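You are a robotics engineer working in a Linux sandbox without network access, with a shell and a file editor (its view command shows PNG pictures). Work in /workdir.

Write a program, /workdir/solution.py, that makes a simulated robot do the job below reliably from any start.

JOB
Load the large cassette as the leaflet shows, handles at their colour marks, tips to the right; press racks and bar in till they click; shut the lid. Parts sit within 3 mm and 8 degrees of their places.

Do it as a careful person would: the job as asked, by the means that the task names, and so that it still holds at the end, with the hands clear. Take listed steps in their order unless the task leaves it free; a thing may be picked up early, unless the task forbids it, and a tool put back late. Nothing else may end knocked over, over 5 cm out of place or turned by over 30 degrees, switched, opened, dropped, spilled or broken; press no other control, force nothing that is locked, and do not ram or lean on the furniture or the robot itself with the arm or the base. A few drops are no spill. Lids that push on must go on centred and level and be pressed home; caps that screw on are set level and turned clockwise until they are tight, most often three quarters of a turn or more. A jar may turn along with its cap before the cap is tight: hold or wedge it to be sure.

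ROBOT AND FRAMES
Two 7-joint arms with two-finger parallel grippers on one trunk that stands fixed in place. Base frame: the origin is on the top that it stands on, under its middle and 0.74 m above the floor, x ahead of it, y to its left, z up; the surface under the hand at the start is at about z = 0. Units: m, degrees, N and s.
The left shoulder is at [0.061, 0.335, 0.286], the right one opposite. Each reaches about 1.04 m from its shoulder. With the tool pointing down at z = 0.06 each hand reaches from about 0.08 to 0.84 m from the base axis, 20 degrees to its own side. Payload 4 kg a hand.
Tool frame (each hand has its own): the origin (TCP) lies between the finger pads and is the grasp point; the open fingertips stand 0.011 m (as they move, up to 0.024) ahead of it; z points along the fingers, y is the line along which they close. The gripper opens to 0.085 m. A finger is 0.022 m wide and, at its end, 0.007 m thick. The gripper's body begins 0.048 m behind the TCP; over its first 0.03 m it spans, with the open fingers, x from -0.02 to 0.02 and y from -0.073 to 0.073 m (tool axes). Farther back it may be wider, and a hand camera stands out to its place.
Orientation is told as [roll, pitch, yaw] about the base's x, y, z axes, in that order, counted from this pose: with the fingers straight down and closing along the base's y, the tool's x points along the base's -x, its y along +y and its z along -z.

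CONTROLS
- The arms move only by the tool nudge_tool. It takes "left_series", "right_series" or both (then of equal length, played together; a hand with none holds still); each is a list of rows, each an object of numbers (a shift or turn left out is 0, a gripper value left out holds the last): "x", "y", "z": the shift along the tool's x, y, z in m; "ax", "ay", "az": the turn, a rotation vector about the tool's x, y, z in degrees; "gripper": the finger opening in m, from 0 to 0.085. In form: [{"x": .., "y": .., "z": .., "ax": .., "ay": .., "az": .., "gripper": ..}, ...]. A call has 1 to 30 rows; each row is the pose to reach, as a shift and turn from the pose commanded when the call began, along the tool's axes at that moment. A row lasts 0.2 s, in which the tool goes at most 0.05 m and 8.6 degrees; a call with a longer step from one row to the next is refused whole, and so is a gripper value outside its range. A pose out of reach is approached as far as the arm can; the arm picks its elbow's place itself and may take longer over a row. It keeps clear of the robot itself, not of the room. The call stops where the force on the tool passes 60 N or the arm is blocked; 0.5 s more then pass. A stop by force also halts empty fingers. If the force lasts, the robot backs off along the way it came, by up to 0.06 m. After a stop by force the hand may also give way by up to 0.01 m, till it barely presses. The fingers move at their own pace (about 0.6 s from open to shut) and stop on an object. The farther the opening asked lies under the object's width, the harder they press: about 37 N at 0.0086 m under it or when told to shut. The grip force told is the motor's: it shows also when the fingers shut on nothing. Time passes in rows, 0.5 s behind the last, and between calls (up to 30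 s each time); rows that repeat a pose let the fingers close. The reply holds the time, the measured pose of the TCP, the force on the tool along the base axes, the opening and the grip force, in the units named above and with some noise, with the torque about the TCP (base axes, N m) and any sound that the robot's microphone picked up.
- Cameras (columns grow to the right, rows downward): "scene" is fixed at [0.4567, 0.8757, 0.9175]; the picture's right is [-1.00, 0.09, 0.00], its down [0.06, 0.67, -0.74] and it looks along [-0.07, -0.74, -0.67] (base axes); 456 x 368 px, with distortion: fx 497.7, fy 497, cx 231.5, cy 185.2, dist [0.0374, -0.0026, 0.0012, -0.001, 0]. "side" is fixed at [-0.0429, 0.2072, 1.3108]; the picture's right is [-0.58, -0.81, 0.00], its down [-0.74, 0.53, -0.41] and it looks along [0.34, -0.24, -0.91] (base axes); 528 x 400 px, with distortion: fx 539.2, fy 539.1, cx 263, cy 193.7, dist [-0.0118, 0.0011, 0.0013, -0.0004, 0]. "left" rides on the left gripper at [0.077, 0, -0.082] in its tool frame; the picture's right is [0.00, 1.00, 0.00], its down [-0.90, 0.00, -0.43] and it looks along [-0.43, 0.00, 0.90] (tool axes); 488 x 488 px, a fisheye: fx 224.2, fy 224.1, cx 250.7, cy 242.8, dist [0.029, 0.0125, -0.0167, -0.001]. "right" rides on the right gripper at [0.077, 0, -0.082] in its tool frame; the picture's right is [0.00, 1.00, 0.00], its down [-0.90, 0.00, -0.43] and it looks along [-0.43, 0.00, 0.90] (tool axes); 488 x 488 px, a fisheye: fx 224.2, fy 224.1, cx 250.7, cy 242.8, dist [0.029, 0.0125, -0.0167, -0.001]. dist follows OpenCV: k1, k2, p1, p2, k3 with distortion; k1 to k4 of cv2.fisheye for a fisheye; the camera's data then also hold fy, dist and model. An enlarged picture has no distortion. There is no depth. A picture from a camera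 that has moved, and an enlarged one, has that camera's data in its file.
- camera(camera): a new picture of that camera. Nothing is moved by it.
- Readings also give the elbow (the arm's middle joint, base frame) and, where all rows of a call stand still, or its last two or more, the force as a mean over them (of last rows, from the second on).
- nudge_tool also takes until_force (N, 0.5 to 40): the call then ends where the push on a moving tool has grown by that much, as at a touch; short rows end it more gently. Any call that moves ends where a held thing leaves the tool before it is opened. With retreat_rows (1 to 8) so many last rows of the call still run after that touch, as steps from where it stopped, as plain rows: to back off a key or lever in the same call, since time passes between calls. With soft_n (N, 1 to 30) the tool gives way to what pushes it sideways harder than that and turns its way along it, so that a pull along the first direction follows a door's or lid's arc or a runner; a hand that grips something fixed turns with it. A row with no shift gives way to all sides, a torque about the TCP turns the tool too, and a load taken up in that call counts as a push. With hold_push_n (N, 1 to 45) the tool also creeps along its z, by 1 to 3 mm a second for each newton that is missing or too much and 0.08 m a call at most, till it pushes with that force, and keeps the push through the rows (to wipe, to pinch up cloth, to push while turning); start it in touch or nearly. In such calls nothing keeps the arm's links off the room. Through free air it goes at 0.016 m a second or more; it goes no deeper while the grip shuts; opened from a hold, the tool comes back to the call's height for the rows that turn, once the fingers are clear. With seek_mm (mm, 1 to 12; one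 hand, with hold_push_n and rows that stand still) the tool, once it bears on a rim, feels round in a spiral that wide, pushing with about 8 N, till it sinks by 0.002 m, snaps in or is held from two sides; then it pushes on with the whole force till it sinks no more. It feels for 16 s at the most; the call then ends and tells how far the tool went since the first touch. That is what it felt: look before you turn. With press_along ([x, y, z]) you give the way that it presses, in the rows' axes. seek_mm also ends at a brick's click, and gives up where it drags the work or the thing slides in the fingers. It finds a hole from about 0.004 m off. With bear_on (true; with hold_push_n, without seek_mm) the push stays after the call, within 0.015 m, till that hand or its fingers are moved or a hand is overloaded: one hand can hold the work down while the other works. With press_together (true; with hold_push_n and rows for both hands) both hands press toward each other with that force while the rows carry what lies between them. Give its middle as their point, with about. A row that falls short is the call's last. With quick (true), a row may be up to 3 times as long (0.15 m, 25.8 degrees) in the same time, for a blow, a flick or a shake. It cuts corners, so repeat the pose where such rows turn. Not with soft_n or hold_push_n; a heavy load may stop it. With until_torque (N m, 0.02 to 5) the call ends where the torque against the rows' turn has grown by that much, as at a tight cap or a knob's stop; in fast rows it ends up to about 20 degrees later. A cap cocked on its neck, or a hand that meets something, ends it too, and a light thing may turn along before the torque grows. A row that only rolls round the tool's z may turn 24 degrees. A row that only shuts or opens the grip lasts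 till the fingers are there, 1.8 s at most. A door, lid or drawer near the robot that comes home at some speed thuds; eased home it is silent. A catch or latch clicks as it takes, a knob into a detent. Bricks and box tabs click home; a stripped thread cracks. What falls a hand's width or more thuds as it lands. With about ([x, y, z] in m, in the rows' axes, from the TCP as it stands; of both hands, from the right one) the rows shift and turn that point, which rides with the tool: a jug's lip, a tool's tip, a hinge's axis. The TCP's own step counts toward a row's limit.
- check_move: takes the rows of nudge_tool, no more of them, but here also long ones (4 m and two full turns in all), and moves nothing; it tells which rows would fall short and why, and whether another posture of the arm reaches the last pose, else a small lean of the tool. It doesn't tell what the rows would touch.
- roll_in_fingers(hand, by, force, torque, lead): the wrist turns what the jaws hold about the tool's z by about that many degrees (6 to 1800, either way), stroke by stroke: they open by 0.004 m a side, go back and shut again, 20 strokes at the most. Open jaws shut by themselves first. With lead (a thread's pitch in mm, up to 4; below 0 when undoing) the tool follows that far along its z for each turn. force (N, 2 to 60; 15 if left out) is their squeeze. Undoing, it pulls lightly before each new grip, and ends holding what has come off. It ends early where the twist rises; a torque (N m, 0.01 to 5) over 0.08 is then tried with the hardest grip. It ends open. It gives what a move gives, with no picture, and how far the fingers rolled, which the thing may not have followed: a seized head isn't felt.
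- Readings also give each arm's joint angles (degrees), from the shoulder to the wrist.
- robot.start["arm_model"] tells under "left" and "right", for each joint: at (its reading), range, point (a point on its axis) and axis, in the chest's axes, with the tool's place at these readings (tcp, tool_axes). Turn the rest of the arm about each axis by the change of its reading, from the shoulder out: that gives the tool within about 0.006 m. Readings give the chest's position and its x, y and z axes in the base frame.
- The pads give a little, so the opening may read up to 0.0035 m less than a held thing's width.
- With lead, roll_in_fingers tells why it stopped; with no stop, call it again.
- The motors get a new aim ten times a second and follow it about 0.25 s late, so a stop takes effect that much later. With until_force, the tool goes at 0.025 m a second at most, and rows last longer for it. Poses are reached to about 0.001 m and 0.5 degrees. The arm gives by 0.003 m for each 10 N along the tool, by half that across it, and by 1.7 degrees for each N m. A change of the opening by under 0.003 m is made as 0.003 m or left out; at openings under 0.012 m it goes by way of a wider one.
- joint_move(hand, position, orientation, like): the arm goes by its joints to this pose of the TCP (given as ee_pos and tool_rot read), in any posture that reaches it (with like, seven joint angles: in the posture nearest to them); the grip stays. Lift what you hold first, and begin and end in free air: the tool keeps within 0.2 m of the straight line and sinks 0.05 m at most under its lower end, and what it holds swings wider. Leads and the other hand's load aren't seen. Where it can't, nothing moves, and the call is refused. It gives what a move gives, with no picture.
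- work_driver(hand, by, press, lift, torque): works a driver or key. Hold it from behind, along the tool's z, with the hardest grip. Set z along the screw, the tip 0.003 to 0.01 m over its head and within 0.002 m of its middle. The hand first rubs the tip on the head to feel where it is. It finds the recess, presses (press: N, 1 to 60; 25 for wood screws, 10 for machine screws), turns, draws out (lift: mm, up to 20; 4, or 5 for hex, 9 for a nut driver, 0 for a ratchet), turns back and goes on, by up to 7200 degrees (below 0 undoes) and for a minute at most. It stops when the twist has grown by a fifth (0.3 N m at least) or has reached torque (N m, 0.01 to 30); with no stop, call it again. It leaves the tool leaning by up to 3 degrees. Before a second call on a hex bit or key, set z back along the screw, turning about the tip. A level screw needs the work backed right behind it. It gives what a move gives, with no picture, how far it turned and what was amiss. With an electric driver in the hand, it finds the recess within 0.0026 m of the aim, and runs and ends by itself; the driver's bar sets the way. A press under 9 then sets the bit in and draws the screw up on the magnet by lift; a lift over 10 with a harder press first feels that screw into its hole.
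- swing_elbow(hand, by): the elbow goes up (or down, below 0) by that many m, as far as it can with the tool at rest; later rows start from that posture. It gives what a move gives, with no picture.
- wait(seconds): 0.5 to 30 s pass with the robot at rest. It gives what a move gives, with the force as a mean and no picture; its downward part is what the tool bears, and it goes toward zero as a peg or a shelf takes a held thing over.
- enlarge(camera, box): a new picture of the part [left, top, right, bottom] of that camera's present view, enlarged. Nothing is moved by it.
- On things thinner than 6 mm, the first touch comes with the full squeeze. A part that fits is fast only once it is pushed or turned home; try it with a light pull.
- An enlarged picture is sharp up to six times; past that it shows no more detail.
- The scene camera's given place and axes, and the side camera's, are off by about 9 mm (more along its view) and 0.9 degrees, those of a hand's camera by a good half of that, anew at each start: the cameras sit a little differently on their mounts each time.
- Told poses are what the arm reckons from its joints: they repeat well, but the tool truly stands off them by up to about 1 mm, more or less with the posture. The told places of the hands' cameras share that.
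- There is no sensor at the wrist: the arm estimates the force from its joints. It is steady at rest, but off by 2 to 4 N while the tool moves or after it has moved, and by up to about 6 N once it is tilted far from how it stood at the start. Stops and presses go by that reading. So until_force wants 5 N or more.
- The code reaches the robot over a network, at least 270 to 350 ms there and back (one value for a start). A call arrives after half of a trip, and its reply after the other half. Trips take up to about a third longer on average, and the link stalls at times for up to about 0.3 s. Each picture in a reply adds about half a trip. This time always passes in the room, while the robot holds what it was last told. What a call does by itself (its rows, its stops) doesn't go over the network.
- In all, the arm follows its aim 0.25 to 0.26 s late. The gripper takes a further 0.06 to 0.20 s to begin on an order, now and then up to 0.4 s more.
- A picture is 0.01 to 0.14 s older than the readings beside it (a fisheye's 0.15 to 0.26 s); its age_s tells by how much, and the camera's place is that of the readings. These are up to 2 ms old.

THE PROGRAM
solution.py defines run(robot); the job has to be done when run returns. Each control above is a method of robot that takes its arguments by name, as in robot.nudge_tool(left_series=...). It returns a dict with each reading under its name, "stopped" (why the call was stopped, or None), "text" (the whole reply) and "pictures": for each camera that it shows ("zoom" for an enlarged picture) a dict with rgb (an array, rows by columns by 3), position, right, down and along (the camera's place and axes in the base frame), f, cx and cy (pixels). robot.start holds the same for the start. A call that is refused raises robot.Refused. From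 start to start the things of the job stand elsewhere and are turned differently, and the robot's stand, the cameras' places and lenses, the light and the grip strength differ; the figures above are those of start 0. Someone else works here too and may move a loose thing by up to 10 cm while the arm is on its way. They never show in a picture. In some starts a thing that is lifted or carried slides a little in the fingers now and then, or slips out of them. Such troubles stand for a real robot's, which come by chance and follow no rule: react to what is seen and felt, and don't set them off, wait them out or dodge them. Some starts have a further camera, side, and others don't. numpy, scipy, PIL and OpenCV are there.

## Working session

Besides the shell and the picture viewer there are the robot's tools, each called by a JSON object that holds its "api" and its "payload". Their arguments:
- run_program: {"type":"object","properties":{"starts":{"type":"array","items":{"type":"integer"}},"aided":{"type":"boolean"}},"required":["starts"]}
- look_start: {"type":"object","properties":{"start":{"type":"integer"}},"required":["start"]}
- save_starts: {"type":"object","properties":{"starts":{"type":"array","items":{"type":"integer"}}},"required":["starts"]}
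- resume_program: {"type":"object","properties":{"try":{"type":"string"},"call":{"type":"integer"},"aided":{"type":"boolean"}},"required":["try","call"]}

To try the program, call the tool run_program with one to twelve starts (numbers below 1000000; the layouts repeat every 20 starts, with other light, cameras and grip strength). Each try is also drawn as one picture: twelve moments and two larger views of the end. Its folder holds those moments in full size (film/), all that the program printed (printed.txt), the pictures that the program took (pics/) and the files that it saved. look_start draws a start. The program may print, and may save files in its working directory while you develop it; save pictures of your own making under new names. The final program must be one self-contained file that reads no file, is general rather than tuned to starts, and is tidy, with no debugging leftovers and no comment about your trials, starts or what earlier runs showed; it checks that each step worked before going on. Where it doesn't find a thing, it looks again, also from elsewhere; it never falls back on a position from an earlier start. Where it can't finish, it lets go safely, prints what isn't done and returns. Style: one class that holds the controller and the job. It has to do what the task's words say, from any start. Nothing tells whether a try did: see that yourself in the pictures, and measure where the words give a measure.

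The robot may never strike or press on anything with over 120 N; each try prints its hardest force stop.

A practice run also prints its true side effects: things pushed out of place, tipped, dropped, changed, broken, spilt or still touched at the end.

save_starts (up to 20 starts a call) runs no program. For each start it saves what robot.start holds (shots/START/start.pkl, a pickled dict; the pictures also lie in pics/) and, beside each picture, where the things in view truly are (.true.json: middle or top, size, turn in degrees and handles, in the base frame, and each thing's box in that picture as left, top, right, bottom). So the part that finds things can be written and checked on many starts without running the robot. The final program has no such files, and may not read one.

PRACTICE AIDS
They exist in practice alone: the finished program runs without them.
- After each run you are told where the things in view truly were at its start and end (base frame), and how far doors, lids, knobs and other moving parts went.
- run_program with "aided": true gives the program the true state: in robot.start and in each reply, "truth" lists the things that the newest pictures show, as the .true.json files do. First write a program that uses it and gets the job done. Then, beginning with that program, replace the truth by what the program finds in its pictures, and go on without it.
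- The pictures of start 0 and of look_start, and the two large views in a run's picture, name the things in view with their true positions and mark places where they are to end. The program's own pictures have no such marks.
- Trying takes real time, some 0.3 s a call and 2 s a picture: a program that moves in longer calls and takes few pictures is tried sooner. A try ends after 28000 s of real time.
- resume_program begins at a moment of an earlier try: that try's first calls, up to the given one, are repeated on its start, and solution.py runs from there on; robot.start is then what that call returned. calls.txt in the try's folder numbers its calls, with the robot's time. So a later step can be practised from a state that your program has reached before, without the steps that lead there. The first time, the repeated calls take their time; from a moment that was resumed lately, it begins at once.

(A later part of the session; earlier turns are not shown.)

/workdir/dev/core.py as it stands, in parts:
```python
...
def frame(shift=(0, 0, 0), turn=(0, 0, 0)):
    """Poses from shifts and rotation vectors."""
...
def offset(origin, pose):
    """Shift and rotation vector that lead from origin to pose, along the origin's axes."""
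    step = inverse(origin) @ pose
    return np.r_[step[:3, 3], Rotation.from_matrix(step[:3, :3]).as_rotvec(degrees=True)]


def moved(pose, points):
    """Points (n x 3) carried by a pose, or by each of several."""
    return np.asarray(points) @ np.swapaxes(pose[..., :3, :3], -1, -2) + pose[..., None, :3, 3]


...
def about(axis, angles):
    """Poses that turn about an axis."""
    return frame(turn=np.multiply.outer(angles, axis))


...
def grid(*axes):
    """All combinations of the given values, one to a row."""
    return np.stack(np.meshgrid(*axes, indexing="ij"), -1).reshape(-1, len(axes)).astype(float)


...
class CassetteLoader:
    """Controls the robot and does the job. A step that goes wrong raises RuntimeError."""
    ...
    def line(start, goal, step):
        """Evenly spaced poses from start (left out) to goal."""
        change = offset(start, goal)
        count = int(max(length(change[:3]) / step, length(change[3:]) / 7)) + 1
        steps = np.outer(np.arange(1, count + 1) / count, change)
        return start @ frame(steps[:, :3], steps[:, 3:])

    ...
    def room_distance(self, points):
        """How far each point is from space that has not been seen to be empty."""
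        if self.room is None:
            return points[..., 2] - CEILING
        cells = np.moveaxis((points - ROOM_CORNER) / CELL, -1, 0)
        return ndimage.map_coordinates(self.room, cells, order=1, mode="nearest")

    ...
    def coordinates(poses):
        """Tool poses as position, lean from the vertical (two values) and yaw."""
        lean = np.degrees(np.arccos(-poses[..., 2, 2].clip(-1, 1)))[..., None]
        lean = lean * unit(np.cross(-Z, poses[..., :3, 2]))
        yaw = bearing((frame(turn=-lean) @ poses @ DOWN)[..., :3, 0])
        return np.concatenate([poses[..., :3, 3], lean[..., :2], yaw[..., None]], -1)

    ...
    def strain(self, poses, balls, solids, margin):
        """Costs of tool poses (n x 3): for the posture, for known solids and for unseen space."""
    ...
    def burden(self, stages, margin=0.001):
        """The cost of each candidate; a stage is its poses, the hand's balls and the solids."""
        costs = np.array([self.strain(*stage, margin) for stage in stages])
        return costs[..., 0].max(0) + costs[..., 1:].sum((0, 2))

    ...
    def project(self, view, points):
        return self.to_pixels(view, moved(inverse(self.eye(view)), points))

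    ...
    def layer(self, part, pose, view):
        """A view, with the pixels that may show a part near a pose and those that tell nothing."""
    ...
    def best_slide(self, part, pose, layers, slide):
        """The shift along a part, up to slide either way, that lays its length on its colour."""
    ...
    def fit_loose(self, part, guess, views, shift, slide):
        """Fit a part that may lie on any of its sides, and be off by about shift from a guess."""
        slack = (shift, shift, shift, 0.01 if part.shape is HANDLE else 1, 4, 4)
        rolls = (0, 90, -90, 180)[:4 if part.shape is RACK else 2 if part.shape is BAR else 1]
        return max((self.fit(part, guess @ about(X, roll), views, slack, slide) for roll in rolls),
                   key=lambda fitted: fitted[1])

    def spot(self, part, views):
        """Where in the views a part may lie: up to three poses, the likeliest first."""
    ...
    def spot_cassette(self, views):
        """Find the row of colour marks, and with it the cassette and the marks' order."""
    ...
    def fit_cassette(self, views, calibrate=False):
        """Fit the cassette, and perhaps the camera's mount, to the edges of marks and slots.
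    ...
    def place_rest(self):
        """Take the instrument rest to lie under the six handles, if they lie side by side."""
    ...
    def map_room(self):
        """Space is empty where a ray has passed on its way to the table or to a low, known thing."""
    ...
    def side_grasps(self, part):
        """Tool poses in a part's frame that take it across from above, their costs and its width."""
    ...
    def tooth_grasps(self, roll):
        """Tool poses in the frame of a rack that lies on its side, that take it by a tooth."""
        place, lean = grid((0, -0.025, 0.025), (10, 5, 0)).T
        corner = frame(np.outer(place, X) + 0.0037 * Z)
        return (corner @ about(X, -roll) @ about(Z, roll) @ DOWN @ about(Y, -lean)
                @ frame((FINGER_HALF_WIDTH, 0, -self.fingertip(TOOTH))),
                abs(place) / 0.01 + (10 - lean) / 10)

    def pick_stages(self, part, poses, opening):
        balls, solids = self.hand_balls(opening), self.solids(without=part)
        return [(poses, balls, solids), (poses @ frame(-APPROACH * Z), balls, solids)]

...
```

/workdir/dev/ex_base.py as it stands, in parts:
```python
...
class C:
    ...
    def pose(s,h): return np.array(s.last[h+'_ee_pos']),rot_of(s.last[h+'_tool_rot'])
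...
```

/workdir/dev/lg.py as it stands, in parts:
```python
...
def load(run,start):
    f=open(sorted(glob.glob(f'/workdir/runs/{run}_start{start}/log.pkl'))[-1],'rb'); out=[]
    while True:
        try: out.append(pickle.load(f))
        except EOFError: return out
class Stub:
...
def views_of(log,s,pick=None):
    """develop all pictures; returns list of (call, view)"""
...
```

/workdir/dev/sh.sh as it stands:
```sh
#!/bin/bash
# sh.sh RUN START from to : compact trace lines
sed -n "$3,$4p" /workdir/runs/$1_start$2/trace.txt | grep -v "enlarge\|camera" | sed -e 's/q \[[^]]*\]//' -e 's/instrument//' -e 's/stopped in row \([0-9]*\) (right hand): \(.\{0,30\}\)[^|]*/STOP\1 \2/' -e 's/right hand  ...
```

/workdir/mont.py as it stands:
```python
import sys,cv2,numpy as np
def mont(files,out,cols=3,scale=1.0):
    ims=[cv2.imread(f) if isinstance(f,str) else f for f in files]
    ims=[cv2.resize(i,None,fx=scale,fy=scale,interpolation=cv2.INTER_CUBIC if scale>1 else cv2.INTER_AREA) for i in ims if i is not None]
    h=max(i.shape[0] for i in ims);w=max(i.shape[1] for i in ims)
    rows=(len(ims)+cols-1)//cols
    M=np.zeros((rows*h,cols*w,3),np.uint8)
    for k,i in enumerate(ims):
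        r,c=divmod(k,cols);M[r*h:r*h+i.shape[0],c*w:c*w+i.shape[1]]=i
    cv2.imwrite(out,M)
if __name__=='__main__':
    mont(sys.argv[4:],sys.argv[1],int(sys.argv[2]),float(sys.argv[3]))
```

```bash
cd /workdir/dev; ./sh.sh 015 6 35 92 190; cat tk.py pv.py t8.py
```

```text
>> advance [first rack P(0.2840 -0.5426 0.0114 y-157.9 p-0.1 r-90.2)]
>> find [first rack P(0.2840 -0.5426 0.0114 y-157.9 p-0.1 r-90.2)]
#23 t=59 [0.3295,-0.3853,0.2501] [-0.2,0.3,-145.4] F [-0.8,-1.4,-1.3] g 0.0853  
#24 t=62 [0.2079,-0.5425,0.1491] [0.1,0.0,180.0] F [-1.1,-0.3,-0.3] g 0.0853  
   measure first rack P(0.2829 -0.5318 0.0060 y-157.9 p-0.0 r-90.0) -> True  ov=0.91/1.00
#26 t=66 [0.2008,-0.5531,0.1437] [0.2,0.0,-120.0] F [-0.4,-3.0,-0.4] g 0.0853  
   measure first rack P(0.2829 -0.5316 0.0060 y-157.8 p0.0 r-90.0) -> True  ov=0.88/0.95
   in_place first rack P(0.2829 -0.5316 0.0060 y-157.8 p0.0 r-90.0) -> False [] 
   plan first rack P(0.2829 -0.5316 0.0060 y-157.8 p0.0 r-90.0) -> plan c=8.6 seat=None roll=-18.0 g=P(-0.0000 -0.0240 0.0147 y135.0 p90.0 r135.0)  
>> pick [first rack P(0.2829 -0.5316 0.0060 y-157.8 p0.0 r-90.0)]
#28 t=70 [0.2443,-0.5498,0.1165] [0.2,-0.2,175.8] F [-1.5,-2.2,-3.0] g 0.0853  
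#29 t=73 [0.2894,-0.5443,0.0901] [0.0,-0.1,112.3] F [-0.4,-0.9,-1.3] g 0.0853  
#30 t=74 [0.2894,-0.5445,0.0906] [-0.1,0.1,112.4] F [-1.7,-2.5,-1.0] g 0.0181  
#32 t=76 [0.2868,-0.5454,0.0595] [-0.1,0.1,112.4] F [-0.5,-2.3,-0.2] g 0.0181  
#33 t=79 [0.2869,-0.5471,0.0359] [0.0,0.7,112.2] F [-3.0,-3.1,2.4] g 0.0181  STOP10 the force on the tool changed 
  !! pick the fingers met something by the first rack
  !! advance the fingers met something by the first rack
#34 t=81 [0.2869,-0.5462,0.0848] [0.1,0.1,112.3] F [-1.9,-0.4,1.1] g 0.0181  
>> review []
>> find_cassette []
#35 t=84 [0.2839,-0.3488,0.252] [-0.2,0.0,126.0] F [-2.2,-2.9,0.6] g 0.0181  
#36 t=87 [0.274,-0.198,0.254] [0.1,-0.1,179.7] F [-0.7,-1.4,-0.2] g 0.0181  
#38 t=89 [0.2832,-0.1477,0.253] [-0.1,0.0,-149.7] F [-2.0,-3.2,-0.2] g 0.0181  
   fit_cassette  -> 0.904 P(0.3495 -0.1982 0.0000 y-169.3 p0.0 r0.0) 
>> advance [first rack P(0.2816 -0.5321 0.0060 y-157.7 p0.0 r-90.0)]
>> find [first rack P(0.2816 -0.5321 0.0060 y-157.7 p0.0 r-90.0)]
#40 t=92 [0.29,-0.3351,0.251] [-0.3,0.0,147.7] F [-0.9,-1.2,-0.9] g 0.0181  
#41 t=95 [0.2435,-0.4667,0.144] [0.3,-0.1,119.9] F [-1.6,-1.6,1.1] g 0.0181  
   spot first rack P(0.2816 -0.5321 0.0060 y-157.7 p0.0 r-90.0) -> [P(0.2827 -0.5317 0.0061 y-157.7 p-1.0 r-90.0) P(0.2800 -0.3678 0.0111 y155.3 p2.0 r-0.6)]  
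   measure first rack P(0.2828 -0.5317 0.0060 y-157.7 p-0.0 r-90.0) -> True  ov=0.88/1.00
#43 t=98 [0.3333,-0.5097,0.1437] [0.1,0.1,120.0] F [-0.7,-3.3,-0.1] g 0.0181  
   measure first rack P(0.2823 -0.5320 0.0060 y-157.7 p-0.0 r-90.0) -> True  ov=0.88/0.52
   in_place first rack P(0.2823 -0.5320 0.0060 y-157.7 p-0.0 r-90.0) -> False [] 
   plan first rack P(0.2823 -0.5320 0.0060 y-157.7 p-0.0 r-90.0) -> plan c=10.7 seat=None roll=-18.0 g=P(-0.0000 -0.0240 0.0147 y135.0 p90.0 r135.0)  
>> pick [first rack P(0.2823 -0.5320 0.0060 y-157.7 p-0.0 r-90.0)]
#45 t=101 [0.2882,-0.5453,0.0895] [0.0,0.2,112.3] F [-1.5,-1.8,-1.1] g 0.0181  
#46 t=102 [0.2882,-0.5453,0.0894] [0.0,0.2,112.3] F [-1.9,-1.5,-1.0] g 0.0181  
#48 t=104 [0.2876,-0.5455,0.0598] [-0.3,-0.3,112.4] F [-0.1,-2.0,-1.4] g 0.0181  
#49 t=107 [0.2877,-0.5466,0.0357] [0.1,0.8,112.4] F [-1.6,-1.9,-0.1] g 0.0181  STOP10 the force on the tool changed 
  !! pick the fingers met something by the first rack
  !! advance the fingers met something by the first rack
#50 t=109 [0.2873,-0.5452,0.0863] [-0.2,0.1,112.4] F [-1.8,-2.4,-0.7] g 0.0181  
>> review []
>> find_cassette []
#51 t=112 [0.2854,-0.3473,0.25] [0.3,0.0,125.7] F [-1.3,-3.7,-0.1] g 0.0181  
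#52 t=114 [0.2728,-0.198,0.2537] [0.4,0.1,-179.8] F [-1.4,-2.2,0.0] g 0.0181  
#54 t=116 [0.2843,-0.148,0.2537] [-0.1,0.1,-150.1] F [-2.0,-2.9,-0.9] g 0.0181  
   fit_cassette  -> 0.927 P(0.3495 -0.1985 0.0000 y-169.5 p0.0 r0.0) 
# tk.py RUN START from to word : truth of things (compact, only changes)
from lg import *
log=load(sys.argv[1],sys.argv[2]); a,b=int(sys.argv[3]),int(sys.argv[4]); word=sys.argv[5]
last=set(); cas=None
for n,(name,kw,rep) in enumerate(log):
    if isinstance(rep,str): continue
    T=rep.get('truth') or []
    for t in T:
        if t['name'].startswith('large steel') and 'cassette' in t['name'] and t['size'][0]>0.2 and t['size'][2]>0.03: cas=frame((*t['centre'][:2],0),t['yaw']*Z)
    if not a<=n<=b: continue
    now=set()
    for t in T:
        if word in t['name']:
            key=(t['name'],tuple(t['centre']),t['yaw'],t['tilt']); now.add(key)
            if key not in last: print(n,t['name'][:18],t['centre'],t['yaw'],t['tilt'],'cas',None if cas is None else np.round(moved(inverse(cas),[t['centre']])[0]*1000,1))
    last|=now
# pv.py RUN START call call ... : picture + labels
from lg import *
log=load(sys.argv[1],sys.argv[2]); s=CassetteLoader(Stub(log[0][2]))
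pick=[int(x) for x in sys.argv[3:]]
first=[n for n,e in enumerate(log) if e[0]=='camera'][:1]
V=[v for v in views_of(log,s,set(pick+first)) if v.n in pick]
mont([bgr(v) for v in V]+[labels(v) for v in V],'/workdir/v/a.png',len(V),min(0.5,1.4/len(V)))
# t8.py RUN START : replay handle measurements (review pairs and in-hand) against truth
from lg import *
import re
run,st=sys.argv[1:3]
log=load(run,st); s=CassetteLoader(Stub(log[0][2]))
tr=open(f'/workdir/runs/{run}_start{st}/trace.txt').read().split('\n')
pics=[n for n,e in enumerate(log) if e[0] in('camera','enlarge')]
rev=[];hand=[];last=[]
for l in tr:
    m=re.match(r'#(\d+) (enlarge|camera)',l)
    if m: last.append(int(m[1]))
    if 'check_grasp' in l and last[-1] not in hand: hand.append(last[-1])
    if 'fit_cassette' in l and prev.startswith('#') and mode=='rev': rev.append(last[-2:])
    if l.startswith('>>'): mode='rev' if 'find_cassette' in l else ''
    prev=l
rev=rev[2:int(sys.argv[3]) if len(sys.argv)>3 else 12]; hand=hand[:int(sys.argv[4]) if len(sys.argv)>4 else 34]
V={v.n:v for v in views_of(log,s,set(pics[:9]))}
L=[V[n] for n in pics[:9]]; s.spot_cassette(L[:5]); s.fit_cassette(L[5:9],True); s.fit_cassette(L[5:9],True)
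def tc(v):
    t=[t for t in v.truth if t['name']=='large steel cassette']
    if not t: return s.cassette
    return frame((*t[0]['centre'][:2],0),bearing(s.cassette[:3,0])*Z)
def rel(v,pose): return tc(v)@inverse(s.cassette)@pose
def tp(v,p):
    for t in v.truth:
        if t['name'].startswith(p.colour+' ') and max(t.get('size',[0]))>0.15 and min(t['size'])<0.02:
            Lt=163 if p.colour=='blue' else 161 if p.colour=='black' else 154
            return t,(Lt/2-60)/1000
    return None,0
for pair in rev:
    vs=views_of(log,s,set(pair)); s.fit_cassette(vs); out=''
    for p in s.instruments:
        t,o=tp(vs[0],p)
        if t is None: continue
        p.pose=true=frame(t['centre'],t['yaw']*Z)@frame(-o*X)
        if not s.in_tray(p): continue
        p.pose=true@frame((0.003,0.001,0))
        f=s.fit; ov=[]
        s.fit=lambda *a,**k:(ov.append(f(*a,**k)),ov[-1])[1]
        s.measure(p,vs); del s.fit
        e=offset(true,rel(vs[0],ov[-1][0]))*1000; out+=' %s %.1f %.1f z%.1f o%.2f |'%(p.colour[:3],e[0],e[1],offset(true,ov[0][0])[2]*1000,ov[-1][1])
    print(pair[0],out)
for p in s.parts: p.pose=None
for n in hand:
    v=views_of(log,s,{n})[0]; s.reading=v.reading
    for p in s.instruments:
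        t,o=tp(v,p)
        if t is None or length(np.array(t['centre'])-s.tool[:3,3])>0.07 or t['centre'][2]<0.03: continue
        true=frame(t['centre'],t['yaw']*Z)@frame(-o*X); s.held=p; p.pose=true@frame(0.003*X); s.grasp=inverse(true)@s.tool
        g=s.grasp; axes=abs(g[:3,:3]); turns=axes@(0.7,4,0.7)*(0.01,1,1)
        pose,ov,_=s.fit(p,p.pose,[v],np.r_[axes@(0.005,0.001,0.002),turns],0.008)
        if not s.in_tray(p): s.held=None; p.pose=None; continue
        s.fit_cassette([v]); pose=rel(v,pose)
        print('hand',n,p.colour,'d%.0f cam x%.0f z%.0f'%(g[0,3]*1e3,*(g@s.mount)[[0,2],3]*1e3),np.round(offset(true,pose)*(1e3,1e3,1e3,1,1,1),1)[[0,1,2,4]],'%.2f'%ov); s.held=None; p.pose=None
```

```bash
cd /workdir/dev; python tk.py 015 6 0 60 rack; python pv.py 015 6 25 27 31; cat lg.py
```

```text
0 notched rack [0.283, -0.532, 0.006] 112.0 90 cas [122.8 316.5   6. ]
0 notched rack [0.281, -0.367, 0.009] -116.0 0 cas [ 96.1 153.6   9. ]
import pickle,glob,sys,time
from core import *
np.set_printoptions(precision=4,suppress=True,linewidth=200)
sys.path.insert(0,'/workdir')
from mont import mont
def load(run,start):
    f=open(sorted(glob.glob(f'/workdir/runs/{run}_start{start}/log.pkl'))[-1],'rb'); out=[]
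    while True:
        try: out.append(pickle.load(f))
        except EOFError: return out
class Stub:
    def __init__(s,start): s.start=start
def views_of(log,s,pick=None):
    """develop all pictures; returns list of (call, view)"""
    out=[]
    for n,(name,kw,rep) in enumerate(log):
        if isinstance(rep,str): continue
        if 'right_ee_pos' in rep: s.reading=rep
        if name in('camera','enlarge') and (pick is None or n in pick):
            v=s.develop(list(rep['pictures'].values())[0]); v.truth=rep.get('truth'); v.n=n; v.reading=s.reading; out.append(v)
    return out
def truths(log):
    T={}
    for name,kw,rep in log:
        for x in (rep.get('truth') or []) if not isinstance(rep,str) else []: T[(x['name'],tuple(x['centre']))]=x
    return list(T.values())
def bgr(v): return (v.rgb[:,:,::-1].clip(0,1.4)*180).astype(np.uint8)
COL=dict(red=(0,0,255),orange=(0,140,255),yellow=(0,255,255),green=(0,200,0),teal=(200,200,0),blue=(255,50,0),purple=(255,0,200),black=(0,0,0))
def labels(v):
    im=np.full(v.rgb.shape,160,np.uint8); im[v.table]=(225,255,225)
    for k,m in v.masks.items(): im[m]=COL[k]
    im[v.blind]=im[v.blind]//2+np.array([60,30,60],np.uint8)
    return im
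```

View /workdir/v/a.png

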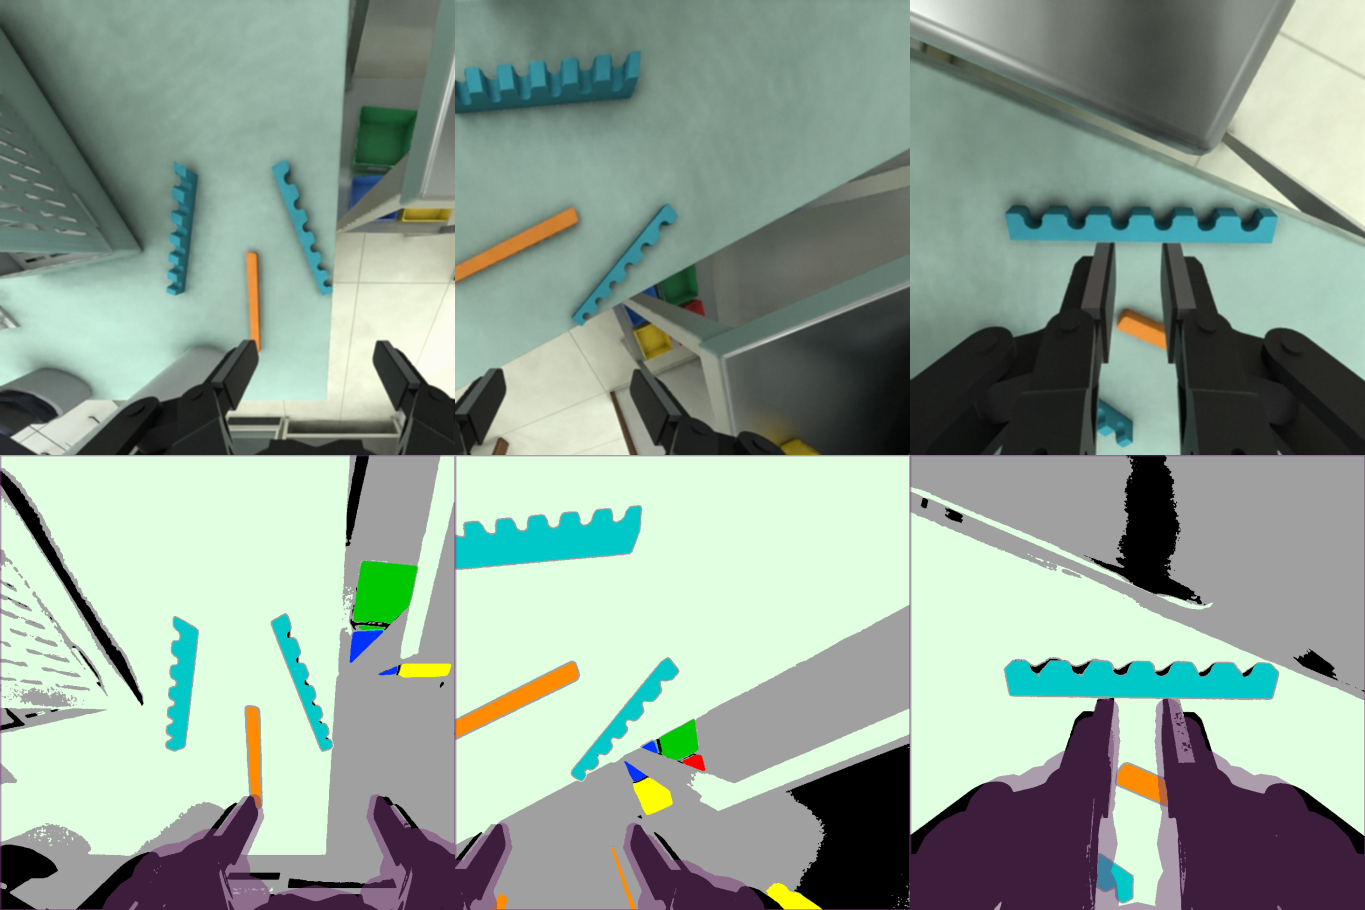

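```bash
cd /workdir/dev; cat t13.py; cat > st.py <<'EOF'
# helper: state after survey + calibration from a log
from lg import *
def state(run,st):
    log=load(run,st); s=CassetteLoader(Stub(log[0][2]))
    pics=[n for n,e in enumerate(log) if e[0] in('camera','enlarge')]
    L=views_of(log,s,set(pics[:9])); s.survey_views=L[:5]; s.spot_cassette(L[:5])
    for part in reversed(s.parts): part.pose=next(iter(s.spot(part,s.survey_views)),None)
    s.place_rest(); s.map_room(); s.fit_cassette(L[5:9],True); s.fit_cassette(L[5:9],True)
    return s,log
def P(x,y,z,yaw,roll=0): return frame((x,y,z),yaw*Z)@about(X,roll)
EOF
cat > t14.py <<'EOF'
from st import *
s,log=state('015','6')
p=s.racks[0]; p.pose=P(.2829,-.5316,.006,-157.8,-90)
for q in s.parts: print(q.name,None if q.pose is None else q.pose[:3,3])
g,c,w=s.side_grasps(p)
S=[s.strain(*st,0.001) for st in s.pick_stages(p,p.pose@g,w+0.011)]
tot=c+s.burden(s.pick_stages(p,p.pose@g,w+0.011))
for i in tot.argsort()[:5]: print(tot[i].round(1),c[i].round(1),S[0][i],S[1][i],s.coordinates(p.pose@g[i]))
g,c=s.tooth_grasps(-90)
S=[s.strain(*st,0.001) for st in s.pick_stages(p,p.pose@g,0.018)]
for i in range(len(g)): print(c[i].round(1),S[0][i],S[1][i],s.coordinates(p.pose@g[i]))
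for z in (0.02,0.06,0.1,0.14,0.2,0.26,0.3): print(z,(s.room_distance(grid([0.3],np.arange(-0.5,-0.72,-0.02),[z]))*1000).round())
EOF
python t14.py
```

```text
# t13.py RUN START... : room map as a height picture
from lg import *
ims=[]
for st in sys.argv[2:]:
    log=load(sys.argv[1],st); s=CassetteLoader(Stub(log[0][2]))
    C=[n for n,e in enumerate(log) if e[0]=='camera'][:5]
    s.survey_views=views_of(log,s,set(C)); s.spot_cassette(s.survey_views)
    for p in reversed(s.parts): p.pose=next(iter(s.spot(p,s.survey_views)),None)
    s.place_rest(); s.map_room()
    if st=='9': print(s.room_distance(np.array([[0.511,-0.725,0.302],[0.566,-0.754,0.189],[0.567,-0.735,0.18]])))
    h=(s.room<=0).sum(2)*CELL
    im=cv2.applyColorMap((h/0.4*255).astype(np.uint8),cv2.COLORMAP_TURBO)
    im=cv2.resize(im[::-1,::-1],None,fx=6,fy=6,interpolation=cv2.INTER_NEAREST)
    px=lambda p:(int((ROOM_CELLS[1]-0.5-(p[1]-ROOM_CORNER[1])/CELL)*6),int((ROOM_CELLS[0]-0.5-(p[0]-ROOM_CORNER[0])/CELL)*6))
    for t in {t['name']:t for t in truths(log[:30])}.values():
        if 'size' in t:
            P=moved(frame(t['centre'],t['yaw']*Z),np.array([(-1,-1,0),(1,-1,0),(1,1,0),(-1,1,0)])*t['size']/2)
            cv2.polylines(im,[np.array([px(p) for p in P])],True,(255,255,255))
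        else: cv2.circle(im,px(t['centre']),3,(255,255,255))
    cv2.circle(im,px(SHOULDER),8,(0,255,0)); ims.append(im)
    if st=='9':
        for p in ([0.511,-0.725],[0.566,-0.754]): cv2.circle(im,px(p),14,(255,0,255))
mont(ims,'/workdir/v/a.png',2,1)
first rack [ 0.2829 -0.5316  0.006 ]
second rack [ 0.2791 -0.5228  0.004 ]
black instrument [0.2261 0.0497 0.0098]
purple instrument [0.1924 0.0505 0.0095]
green instrument [0.2931 0.0461 0.017 ]
red instrument [0.1612 0.0512 0.0145]
yellow instrument [0.3258 0.0445 0.0143]
blue instrument [0.26   0.0478 0.0157]
holding bar [ 0.1822 -0.4518  0.0032]
24.1 3.6 [ 0.1325 20.349   0.    ] [0.0198 0.     0.    ] [ 0.333  -0.5111  0.03   -3.7784  9.2587 22.2   ]
24.4 4.3 [ 0.8289 19.2454  0.    ] [0.4974 0.     0.    ] [ 0.3368 -0.5096  0.0307 -7.5568 18.5174 22.2   ]
25.4 5.6 [ 1.4435 18.3251  0.    ] [1.054 0.    0.   ] [  0.3403  -0.5082   0.0307 -11.3352  27.7761  22.2   ]
27.3 1.9 [ 0.0958 25.2593  0.    ] [0.0008 0.     0.    ] [ 0.3099 -0.5206  0.03   -3.7784  9.2587 22.2   ]
27.3 2.0 [ 0.     25.2593  0.    ] [0. 0. 0.] [   0.3099   -0.5206    0.03     -3.7784    9.2587 -157.8   ]
0.0 [0.    0.    6.674] [0.     0.     5.3855] [  0.29    -0.5489   0.0277   9.2587   3.7784 112.2   ]
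0.5 [0.     0.     5.8236] [0.     0.     4.0429] [  0.2892  -0.5471   0.0289   4.6294   1.8892 112.2   ]
1.0 [1.5146 0.     4.0063] [0.     0.     2.0478] [  0.2885  -0.5452   0.03     0.      -0.     112.2   ]
2.5 [0.     0.     5.5058] [0.    0.    5.476] [  0.3131  -0.5395   0.0277   9.2587   3.7784 112.2   ]
3.0 [0.     0.     4.7378] [0.     0.     4.9589] [  0.3124  -0.5377   0.0289   4.6294   1.8892 112.2   ]
3.5 [0.8725 0.     3.0556] [0.     0.     2.9934] [  0.3116  -0.5358   0.03     0.      -0.     112.2   ]
2.5 [0.     0.     7.4926] [0.     0.     8.2394] [  0.2668  -0.5584   0.0277   9.2587   3.7784 112.2   ]
3.0 [0.     0.     5.8818] [0.     0.     6.1621] [  0.2661  -0.5566   0.0289   4.6294   1.8892 112.2   ]
3.5 [2.2154 0.     5.3046] [0.     0.     5.3046] [  0.2653  -0.5547   0.03     0.      -0.     112.2   ]
0.02 [102.  82.  63.  45.  28.  20.   0. -20. -15.  -8.   0.]
0.06 [102.  82.  63.  45.  28.  20.   0.  -8.   0.   0.   0.]
0.1 [104.  85.  66.  49.  35.  20.   0.  -8.   0.   0.   0.]
0.14 [118. 100.  80.  60.  40.  20.   0.  -8.   0.   0.   0.]
0.2 [120. 100.  80.  60.  40.  20.   0.  -8.   0.   0.   0.]
0.26 [128. 110.  92.  75.  60.  40.  20.   0.   0.   0.   0.]
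0.3 [140. 120. 100.  80.  60.  40.  20.   0.   0.   0.   0.]
```

```bash
cd /workdir/dev; sed -n 633,702p ../runs/015_start6/trace.txt | grep -v "nudge\|>> find" | cut -c1-150; python tk.py 015 6 370 560 "black spat"
```

```text
>> insert []
#380 enlarge [85, 47, 415, 377]
   check_grasp  -> . in tool P(-0.0036 0.0022 -0.0243 y0.5 p-19.6 r14.3) ov=0.87/0.24
   fit_cassette  -> 0.674 P(0.3508 -0.1992 0.0000 y-169.1 p0.0 r0.0) 
>> review []
#388 enlarge [103, 24, 323, 244]
#390 enlarge [112, 82, 295, 265]
   fit_cassette  -> 0.753 P(0.3492 -0.1988 0.0000 y-169.3 p0.0 r0.0) 
   measure black instrument P(0.3551 -0.1337 0.0190 y-168.9 p-0.0 r-0.0) -> True  ov=0.82/0.90
   in_place black instrument P(0.3551 -0.1337 0.0190 y-168.9 p-0.0 r-0.0) -> False [[-2.9, -0.4, 0.0, -0.0, 0.0, 0.5]] 
>> advance [black instrument P(0.3551 -0.1337 0.0190 y-168.9 p-0.0 r-0.0)]
#392 enlarge [81, 20, 411, 350]
   spot black instrument P(0.3551 -0.1337 0.0190 y-168.9 p-0.0 r-0.0) -> [P(0.3491 -0.1348 0.0235 y-171.9 p0.3 r0.0)]  
   measure black instrument P(0.3551 -0.1337 0.0190 y-168.9 p-0.0 r-0.0) -> False  ov=0.70/0.86
#394 camera 
   spot black instrument P(0.3551 -0.1337 0.0190 y-168.9 p-0.0 r-0.0) -> [P(0.3452 -0.1316 0.0154 y-171.8 p-0.5 r-0.0)]  
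#396 enlarge [83, 20, 411, 349]
   spot black instrument P(0.3452 -0.1316 0.0154 y-171.8 p-0.5 r-0.0) -> [P(0.3488 -0.1339 0.0218 y-171.3 p-0.4 r0.0)]  
   measure black instrument P(0.3505 -0.1335 0.0190 y-171.3 p0.0 r-0.0) -> True  ov=0.71/0.90
#398 enlarge [88, 60, 400, 372]
   measure black instrument P(0.3583 -0.1329 0.0190 y-169.0 p-0.0 r-0.0) -> True  ov=0.75/0.83
   in_place black instrument P(0.3583 -0.1329 0.0190 y-169.0 p-0.0 r-0.0) -> False [[-6.2, -0.5, -0.0, -0.0, 0.0, 0.3]] 
   plan black instrument P(0.3583 -0.1329 0.0190 y-169.0 p-0.0 r-0.0) -> plan c=4.2 seat=P(-0.0150 -0.0625 0.0190 y0.0 p0.0 r0.0) roll=0 g=P(-0.0482 0
>> pick [black instrument P(0.3583 -0.1329 0.0190 y-169.0 p-0.0 r-0.0)]
#403 enlarge [104, 30, 394, 320]
  !! pick the black instrument is no longer where it was
  !! advance the black instrument is no longer where it was
>> review []
#407 enlarge [165, 33, 400, 268]
#409 enlarge [217, 84, 388, 254]
   fit_cassette  -> 0.786 P(0.3494 -0.1990 0.0000 y-169.3 p0.0 r0.0) 
   measure black instrument P(0.3646 -0.1320 0.0190 y-169.5 p0.0 r0.0) -> True  ov=0.84/0.81
   in_place black instrument P(0.3646 -0.1320 0.0190 y-169.5 p0.0 r0.0) -> False [[-12.3, -0.5, -0.0, -0.0, -0.0, -0.2]] 
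>> advance [black instrument P(0.3646 -0.1320 0.0190 y-169.5 p0.0 r0.0)]
#411 enlarge [109, 29, 375, 295]
   spot black instrument P(0.3646 -0.1320 0.0190 y-169.5 p0.0 r0.0) -> [P(0.3635 -0.1332 0.0134 y-168.8 p-1.7 r0.0)]  
   measure black instrument P(0.3679 -0.1318 0.0190 y-169.3 p-0.0 r-0.0) -> True  ov=0.84/0.76
#413 enlarge [190, 29, 437, 276]
   measure black instrument P(0.3675 -0.1313 0.0190 y-169.2 p-0.0 r-0.0) -> True  ov=0.82/0.79
   in_place black instrument P(0.3675 -0.1313 0.0190 y-169.2 p-0.0 r-0.0) -> False [[-15.4, -0.7, -0.0, -0.0, 0.0, 0.1]] 
   plan black instrument P(0.3675 -0.1313 0.0190 y-169.2 p-0.0 r-0.0) -> plan c=6.3 seat=P(-0.0150 -0.0625 0.0190 y0.0 p0.0 r0.0) roll=0 g=P(-0.0440 0
>> pick [black instrument P(0.3675 -0.1313 0.0190 y-169.2 p-0.0 r-0.0)]
370 black spatula [0.23, 0.015, 0.019] -92.0 11 cas [  76.  -232.8   19. ]
375 black spatula [0.231, 0.015, 0.019] -92.0 8 cas [  75.  -232.6   19. ]
376 black spatula [0.24, 0.029, 0.068] -92.0 8 cas [  63.5 -244.6   68. ]
378 black spatula [0.285, -0.057, 0.071] -131.0 14 cas [  35.7 -151.6   71. ]
379 black spatula [0.333, -0.137, 0.081] -170.0 22 cas [  3.9 -63.9  81. ]
381 black spatula [0.335, -0.138, 0.042] -170.0 22 cas [  2.1 -62.6  42. ]
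382 black spatula [0.336, -0.138, 0.022] -169.0 21 cas [  1.1 -62.4  22. ]
383 black spatula [0.336, -0.138, 0.019] -170.0 15 cas [  1.1 -62.4  19. ]
419 black spatula [0.336, -0.138, 0.019] -169.0 15 cas [  1.1 -62.4  19. ]
420 black spatula [0.335, -0.138, 0.019] -169.0 15 cas [  2.1 -62.6  19. ]
421 black spatula [0.339, -0.157, 0.063] -167.0 17 cas [  1. -42.  63.]
423 black spatula [0.321, -0.139, 0.076] -171.0 17 cas [ 15.2 -63.1  76. ]
424 black spatula [0.32, -0.139, 0.076] -171.0 17 cas [ 16.2 -63.3  76. ]
425 black spatula [0.329, -0.137, 0.036] -170.0 17 cas [  7.  -63.5  36. ]
426 black spatula [0.328, -0.138, 0.019] -169.0 15 cas [  8.2 -62.7  19. ]
444 black spatula [0.328, -0.139, 0.019] -169.0 15 cas [  8.4 -61.7  19. ]
445 black spatula [0.352, -0.152, 0.061] -169.0 15 cas [-11.7 -44.6  61. ]
446 black spatula [0.352, -0.151, 0.061] -169.0 15 cas [-11.9 -45.6  61. ]
447 black spatula [0.318, -0.137, 0.079] -170.0 15 cas [ 18.8 -65.8  79. ]
449 black spatula [0.323, -0.136, 0.039] -168.0 16 cas [ 13.7 -65.8  39. ]
450 black spatula [0.324, -0.139, 0.019] -169.0 15 cas [ 13.3 -62.7  19. ]
470 black spatula [0.347, -0.152, 0.061] -169.0 15 cas [ -6.8 -45.5  61. ]
472 black spatula [0.32, -0.133, 0.079] -169.0 2 cas [ 16.1 -69.3  79. ]
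474 black spatula [0.318, -0.138, 0.038] -170.0 2 cas [ 19.  -64.8  38. ]
475 black spatula [0.319, -0.14, 0.021] -169.0 1 cas [ 18.4 -62.7  21. ]
476 black spatula [0.319, -0.14, 0.019] -169.0 8 cas [ 18.4 -62.7  19. ]
494 black spatula [0.319, -0.139, 0.019] -169.0 10 cas [ 17.2 -63.4  19. ]
495 black spatula [0.342, -0.151, 0.063] -168.0 11 cas [ -2.9 -46.3  63. ]
496 black spatula [0.341, -0.151, 0.063] -168.0 11 cas [ -1.9 -46.5  63. ]
497 black spatula [0.279, -0.148, 0.079] -169.0 11 cas [ 58.4 -61.3  79. ]
498 black spatula [0.279, -0.147, 0.079] -169.0 11 cas [ 58.2 -62.2  79. ]
499 black spatula [0.279, -0.148, 0.129] -169.0 11 cas [ 58.4 -61.3 129. ]
500 black spatula [0.319, -0.148, 0.138] -120.0 35 cas [ 19.1 -53.6 138. ]
501 black spatula [0.36, -0.142, 0.156] -60.0 48 cas [-22.3 -51.7 156. ]
502 black spatula [0.36, -0.142, 0.157] -60.0 48 cas [-22.3 -51.7 157. ]
503 black spatula [0.329, -0.109, 0.223] 0.0 47 cas [  1.9 -90.  223. ]
505 black spatula [0.478, -0.242, 0.135] -54.0 31 cas [-119.   69.  135.]
506 black spatula [0.545, -0.426, 0.065] -90.0 11 cas [-149.7  262.4   65. ]
508 black spatula [0.546, -0.368, 0.02] -90.0 11 cas [-161.7  205.6   20. ]
509 black spatula [0.547, -0.369, 0.01] -90.0 12 cas [-162.5  206.8   10. ]
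510 black spatula [0.538, -0.37, 0.005] -89.0 98 cas [-153.5  206.1    5. ]
511 black spatula [0.539, -0.37, 0.005] -89.0 86 cas [-154.5  206.3    5. ]
523 black spatula [0.54, -0.37, 0.005] -89.0 85 cas [-155.5  206.5    5. ]
524 black spatula [0.54, -0.369, 0.057] -89.0 84 cas [-155.7  205.5   57. ]
526 black spatula [0.504, -0.319, 0.23] -133.0 85 cas [-129.9  149.5  230. ]
527 black spatula [0.325, -0.114, 0.079] -168.0 84 cas [  6.7 -85.9  79. ]
529 black spatula [0.332, -0.136, 0.04] -169.0 84 cas [  4.1 -62.9  40. ]
530 black spatula [0.333, -0.135, 0.027] -169.0 84 cas [  2.9 -63.7  27. ]
531 black spatula [0.332, -0.135, 0.078] -169.0 84 cas [  3.9 -63.9  78. ]
532 black spatula [0.249, -0.196, 0.233] -180.0 85 cas [ 97.  -19.9 233. ]
534 black spatula [0.263, -0.159, 0.233] -150.0 84 cas [ 76.2 -53.5 233. ]
535 black spatula [0.263, -0.16, 0.233] -150.0 84 cas [ 76.4 -52.5 233. ]
536 black spatula [0.444, 0.05, 0.066] -75.0 84 cas [-141.4 -224.1   66. ]
537 black spatula [0.445, 0.05, 0.067] -75.0 84 cas [-142.3 -224.    67. ]
539 black spatula [0.443, 0.05, 0.021] -75.0 84 cas [-140.4 -224.3   21. ]
540 black spatula [0.444, 0.051, 0.006] -75.0 84 cas [-141.6 -225.1    6. ]
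541 black spatula [0.449, 0.052, 0.005] -75.0 19 cas [-146.7 -225.2    5. ]
542 black spatula [0.446, 0.051, 0.005] -75.0 59 cas [-143.5 -224.7    5. ]
554 black spatula [0.445, 0.051, 0.005] -75.0 58 cas [-142.5 -224.9    5. ]
555 black spatula [0.447, 0.044, 0.057] -75.0 58 cas [-143.2 -217.7   57. ]
557 black spatula [0.445, 0.009, 0.074] -1.0 67 cas [-134.5 -183.7   74. ]
558 black spatula [0.378, 0.013, 0.086] 97.0 55 cas [ -69.5 -200.4   86. ]
559 black spatula [0.328, -0.116, 0.08] -169.0 59 cas [  4.2 -83.3  80. ]
```

```bash
cd /workdir/dev; python pv.py 015 6 380 392 409
```

```text
(no output)
```

View /workdir/v/a.png

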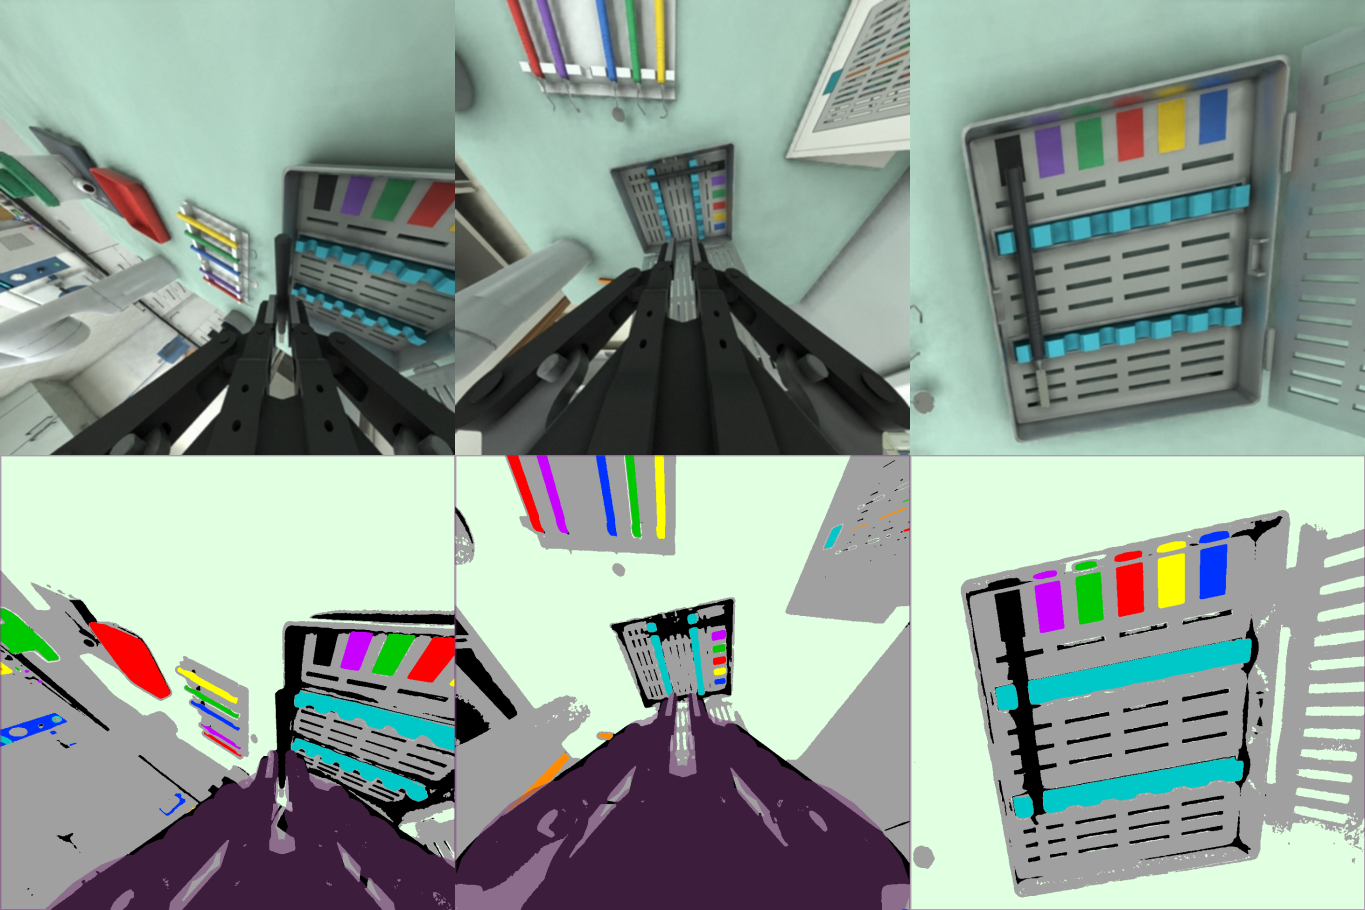

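```bash
cd /workdir/dev; cat > t15.py <<'EOF'
from st import *
s,log=state('015','6')
p=s.instruments[0]
ims=[]
for n in (388,390,398,407,409):
    v=views_of(log,s,{n})[0]; s.fit_cassette([v])
    true=s.cassette@frame((-0.015-0.0044,-0.0625,0.019))
    _,mask,blocked=s.layer(p,true,v)
    pose,ov,sh=s.fit_loose(p,true,[v],0.006,0.012)
    print(n,np.round(offset(true,pose)*(1e3,1e3,1e3,1,1,1),1),ov.round(2), s.best_slide(p,true,[(v,mask,blocked)],0.012))
    # rectified strip
    g=grid(np.arange(-0.02,0.02,0.0002),np.arange(-0.085,0.095,0.0002),[0])[:,[1,0,2]]
    px=s.project(v,moved(true,g)).reshape(200,900,2).astype(np.float32)
    im=bgr(v); lab=im.copy(); lab[mask]=(0,0,255); lab[blocked]=lab[blocked]//2+np.array([100,0,0],np.uint8)
    a=cv2.remap((v.rgb[:,:,::-1].clip(0,1)**0.6*255).astype(np.uint8),px[...,0],px[...,1],1); b=cv2.remap(lab,px[...,0],px[...,1],1)
    for x in (-60,60.8): cv2.line(a,(int((x+85)*5),0),(int((x+85)*5),60),(0,0,255))
    ims+=[a,b]
mont(ims,'/workdir/v/a.png',2,0.8)
EOF
python t15.py
```

```text
388 [ 1.1 -1.   2.1 -0.  -1.4  0.2] 0.77 0.0015000000000000013
390 [ 1.4 -0.7  1.9 -0.   0.4  1.3] 0.85 0.0015000000000000013
398 [ 0.1  0.1 -0.6 -0.   0.8  0.3] 0.75 -0.0005999999999999998
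407 [-9.7  0.3  0.6  0.   0.5 -0.7] 0.81 -0.0075
409 [-0.7 -0.6  1.6 -0.   0.7 -0. ] 0.89 0.0009000000000000015
```

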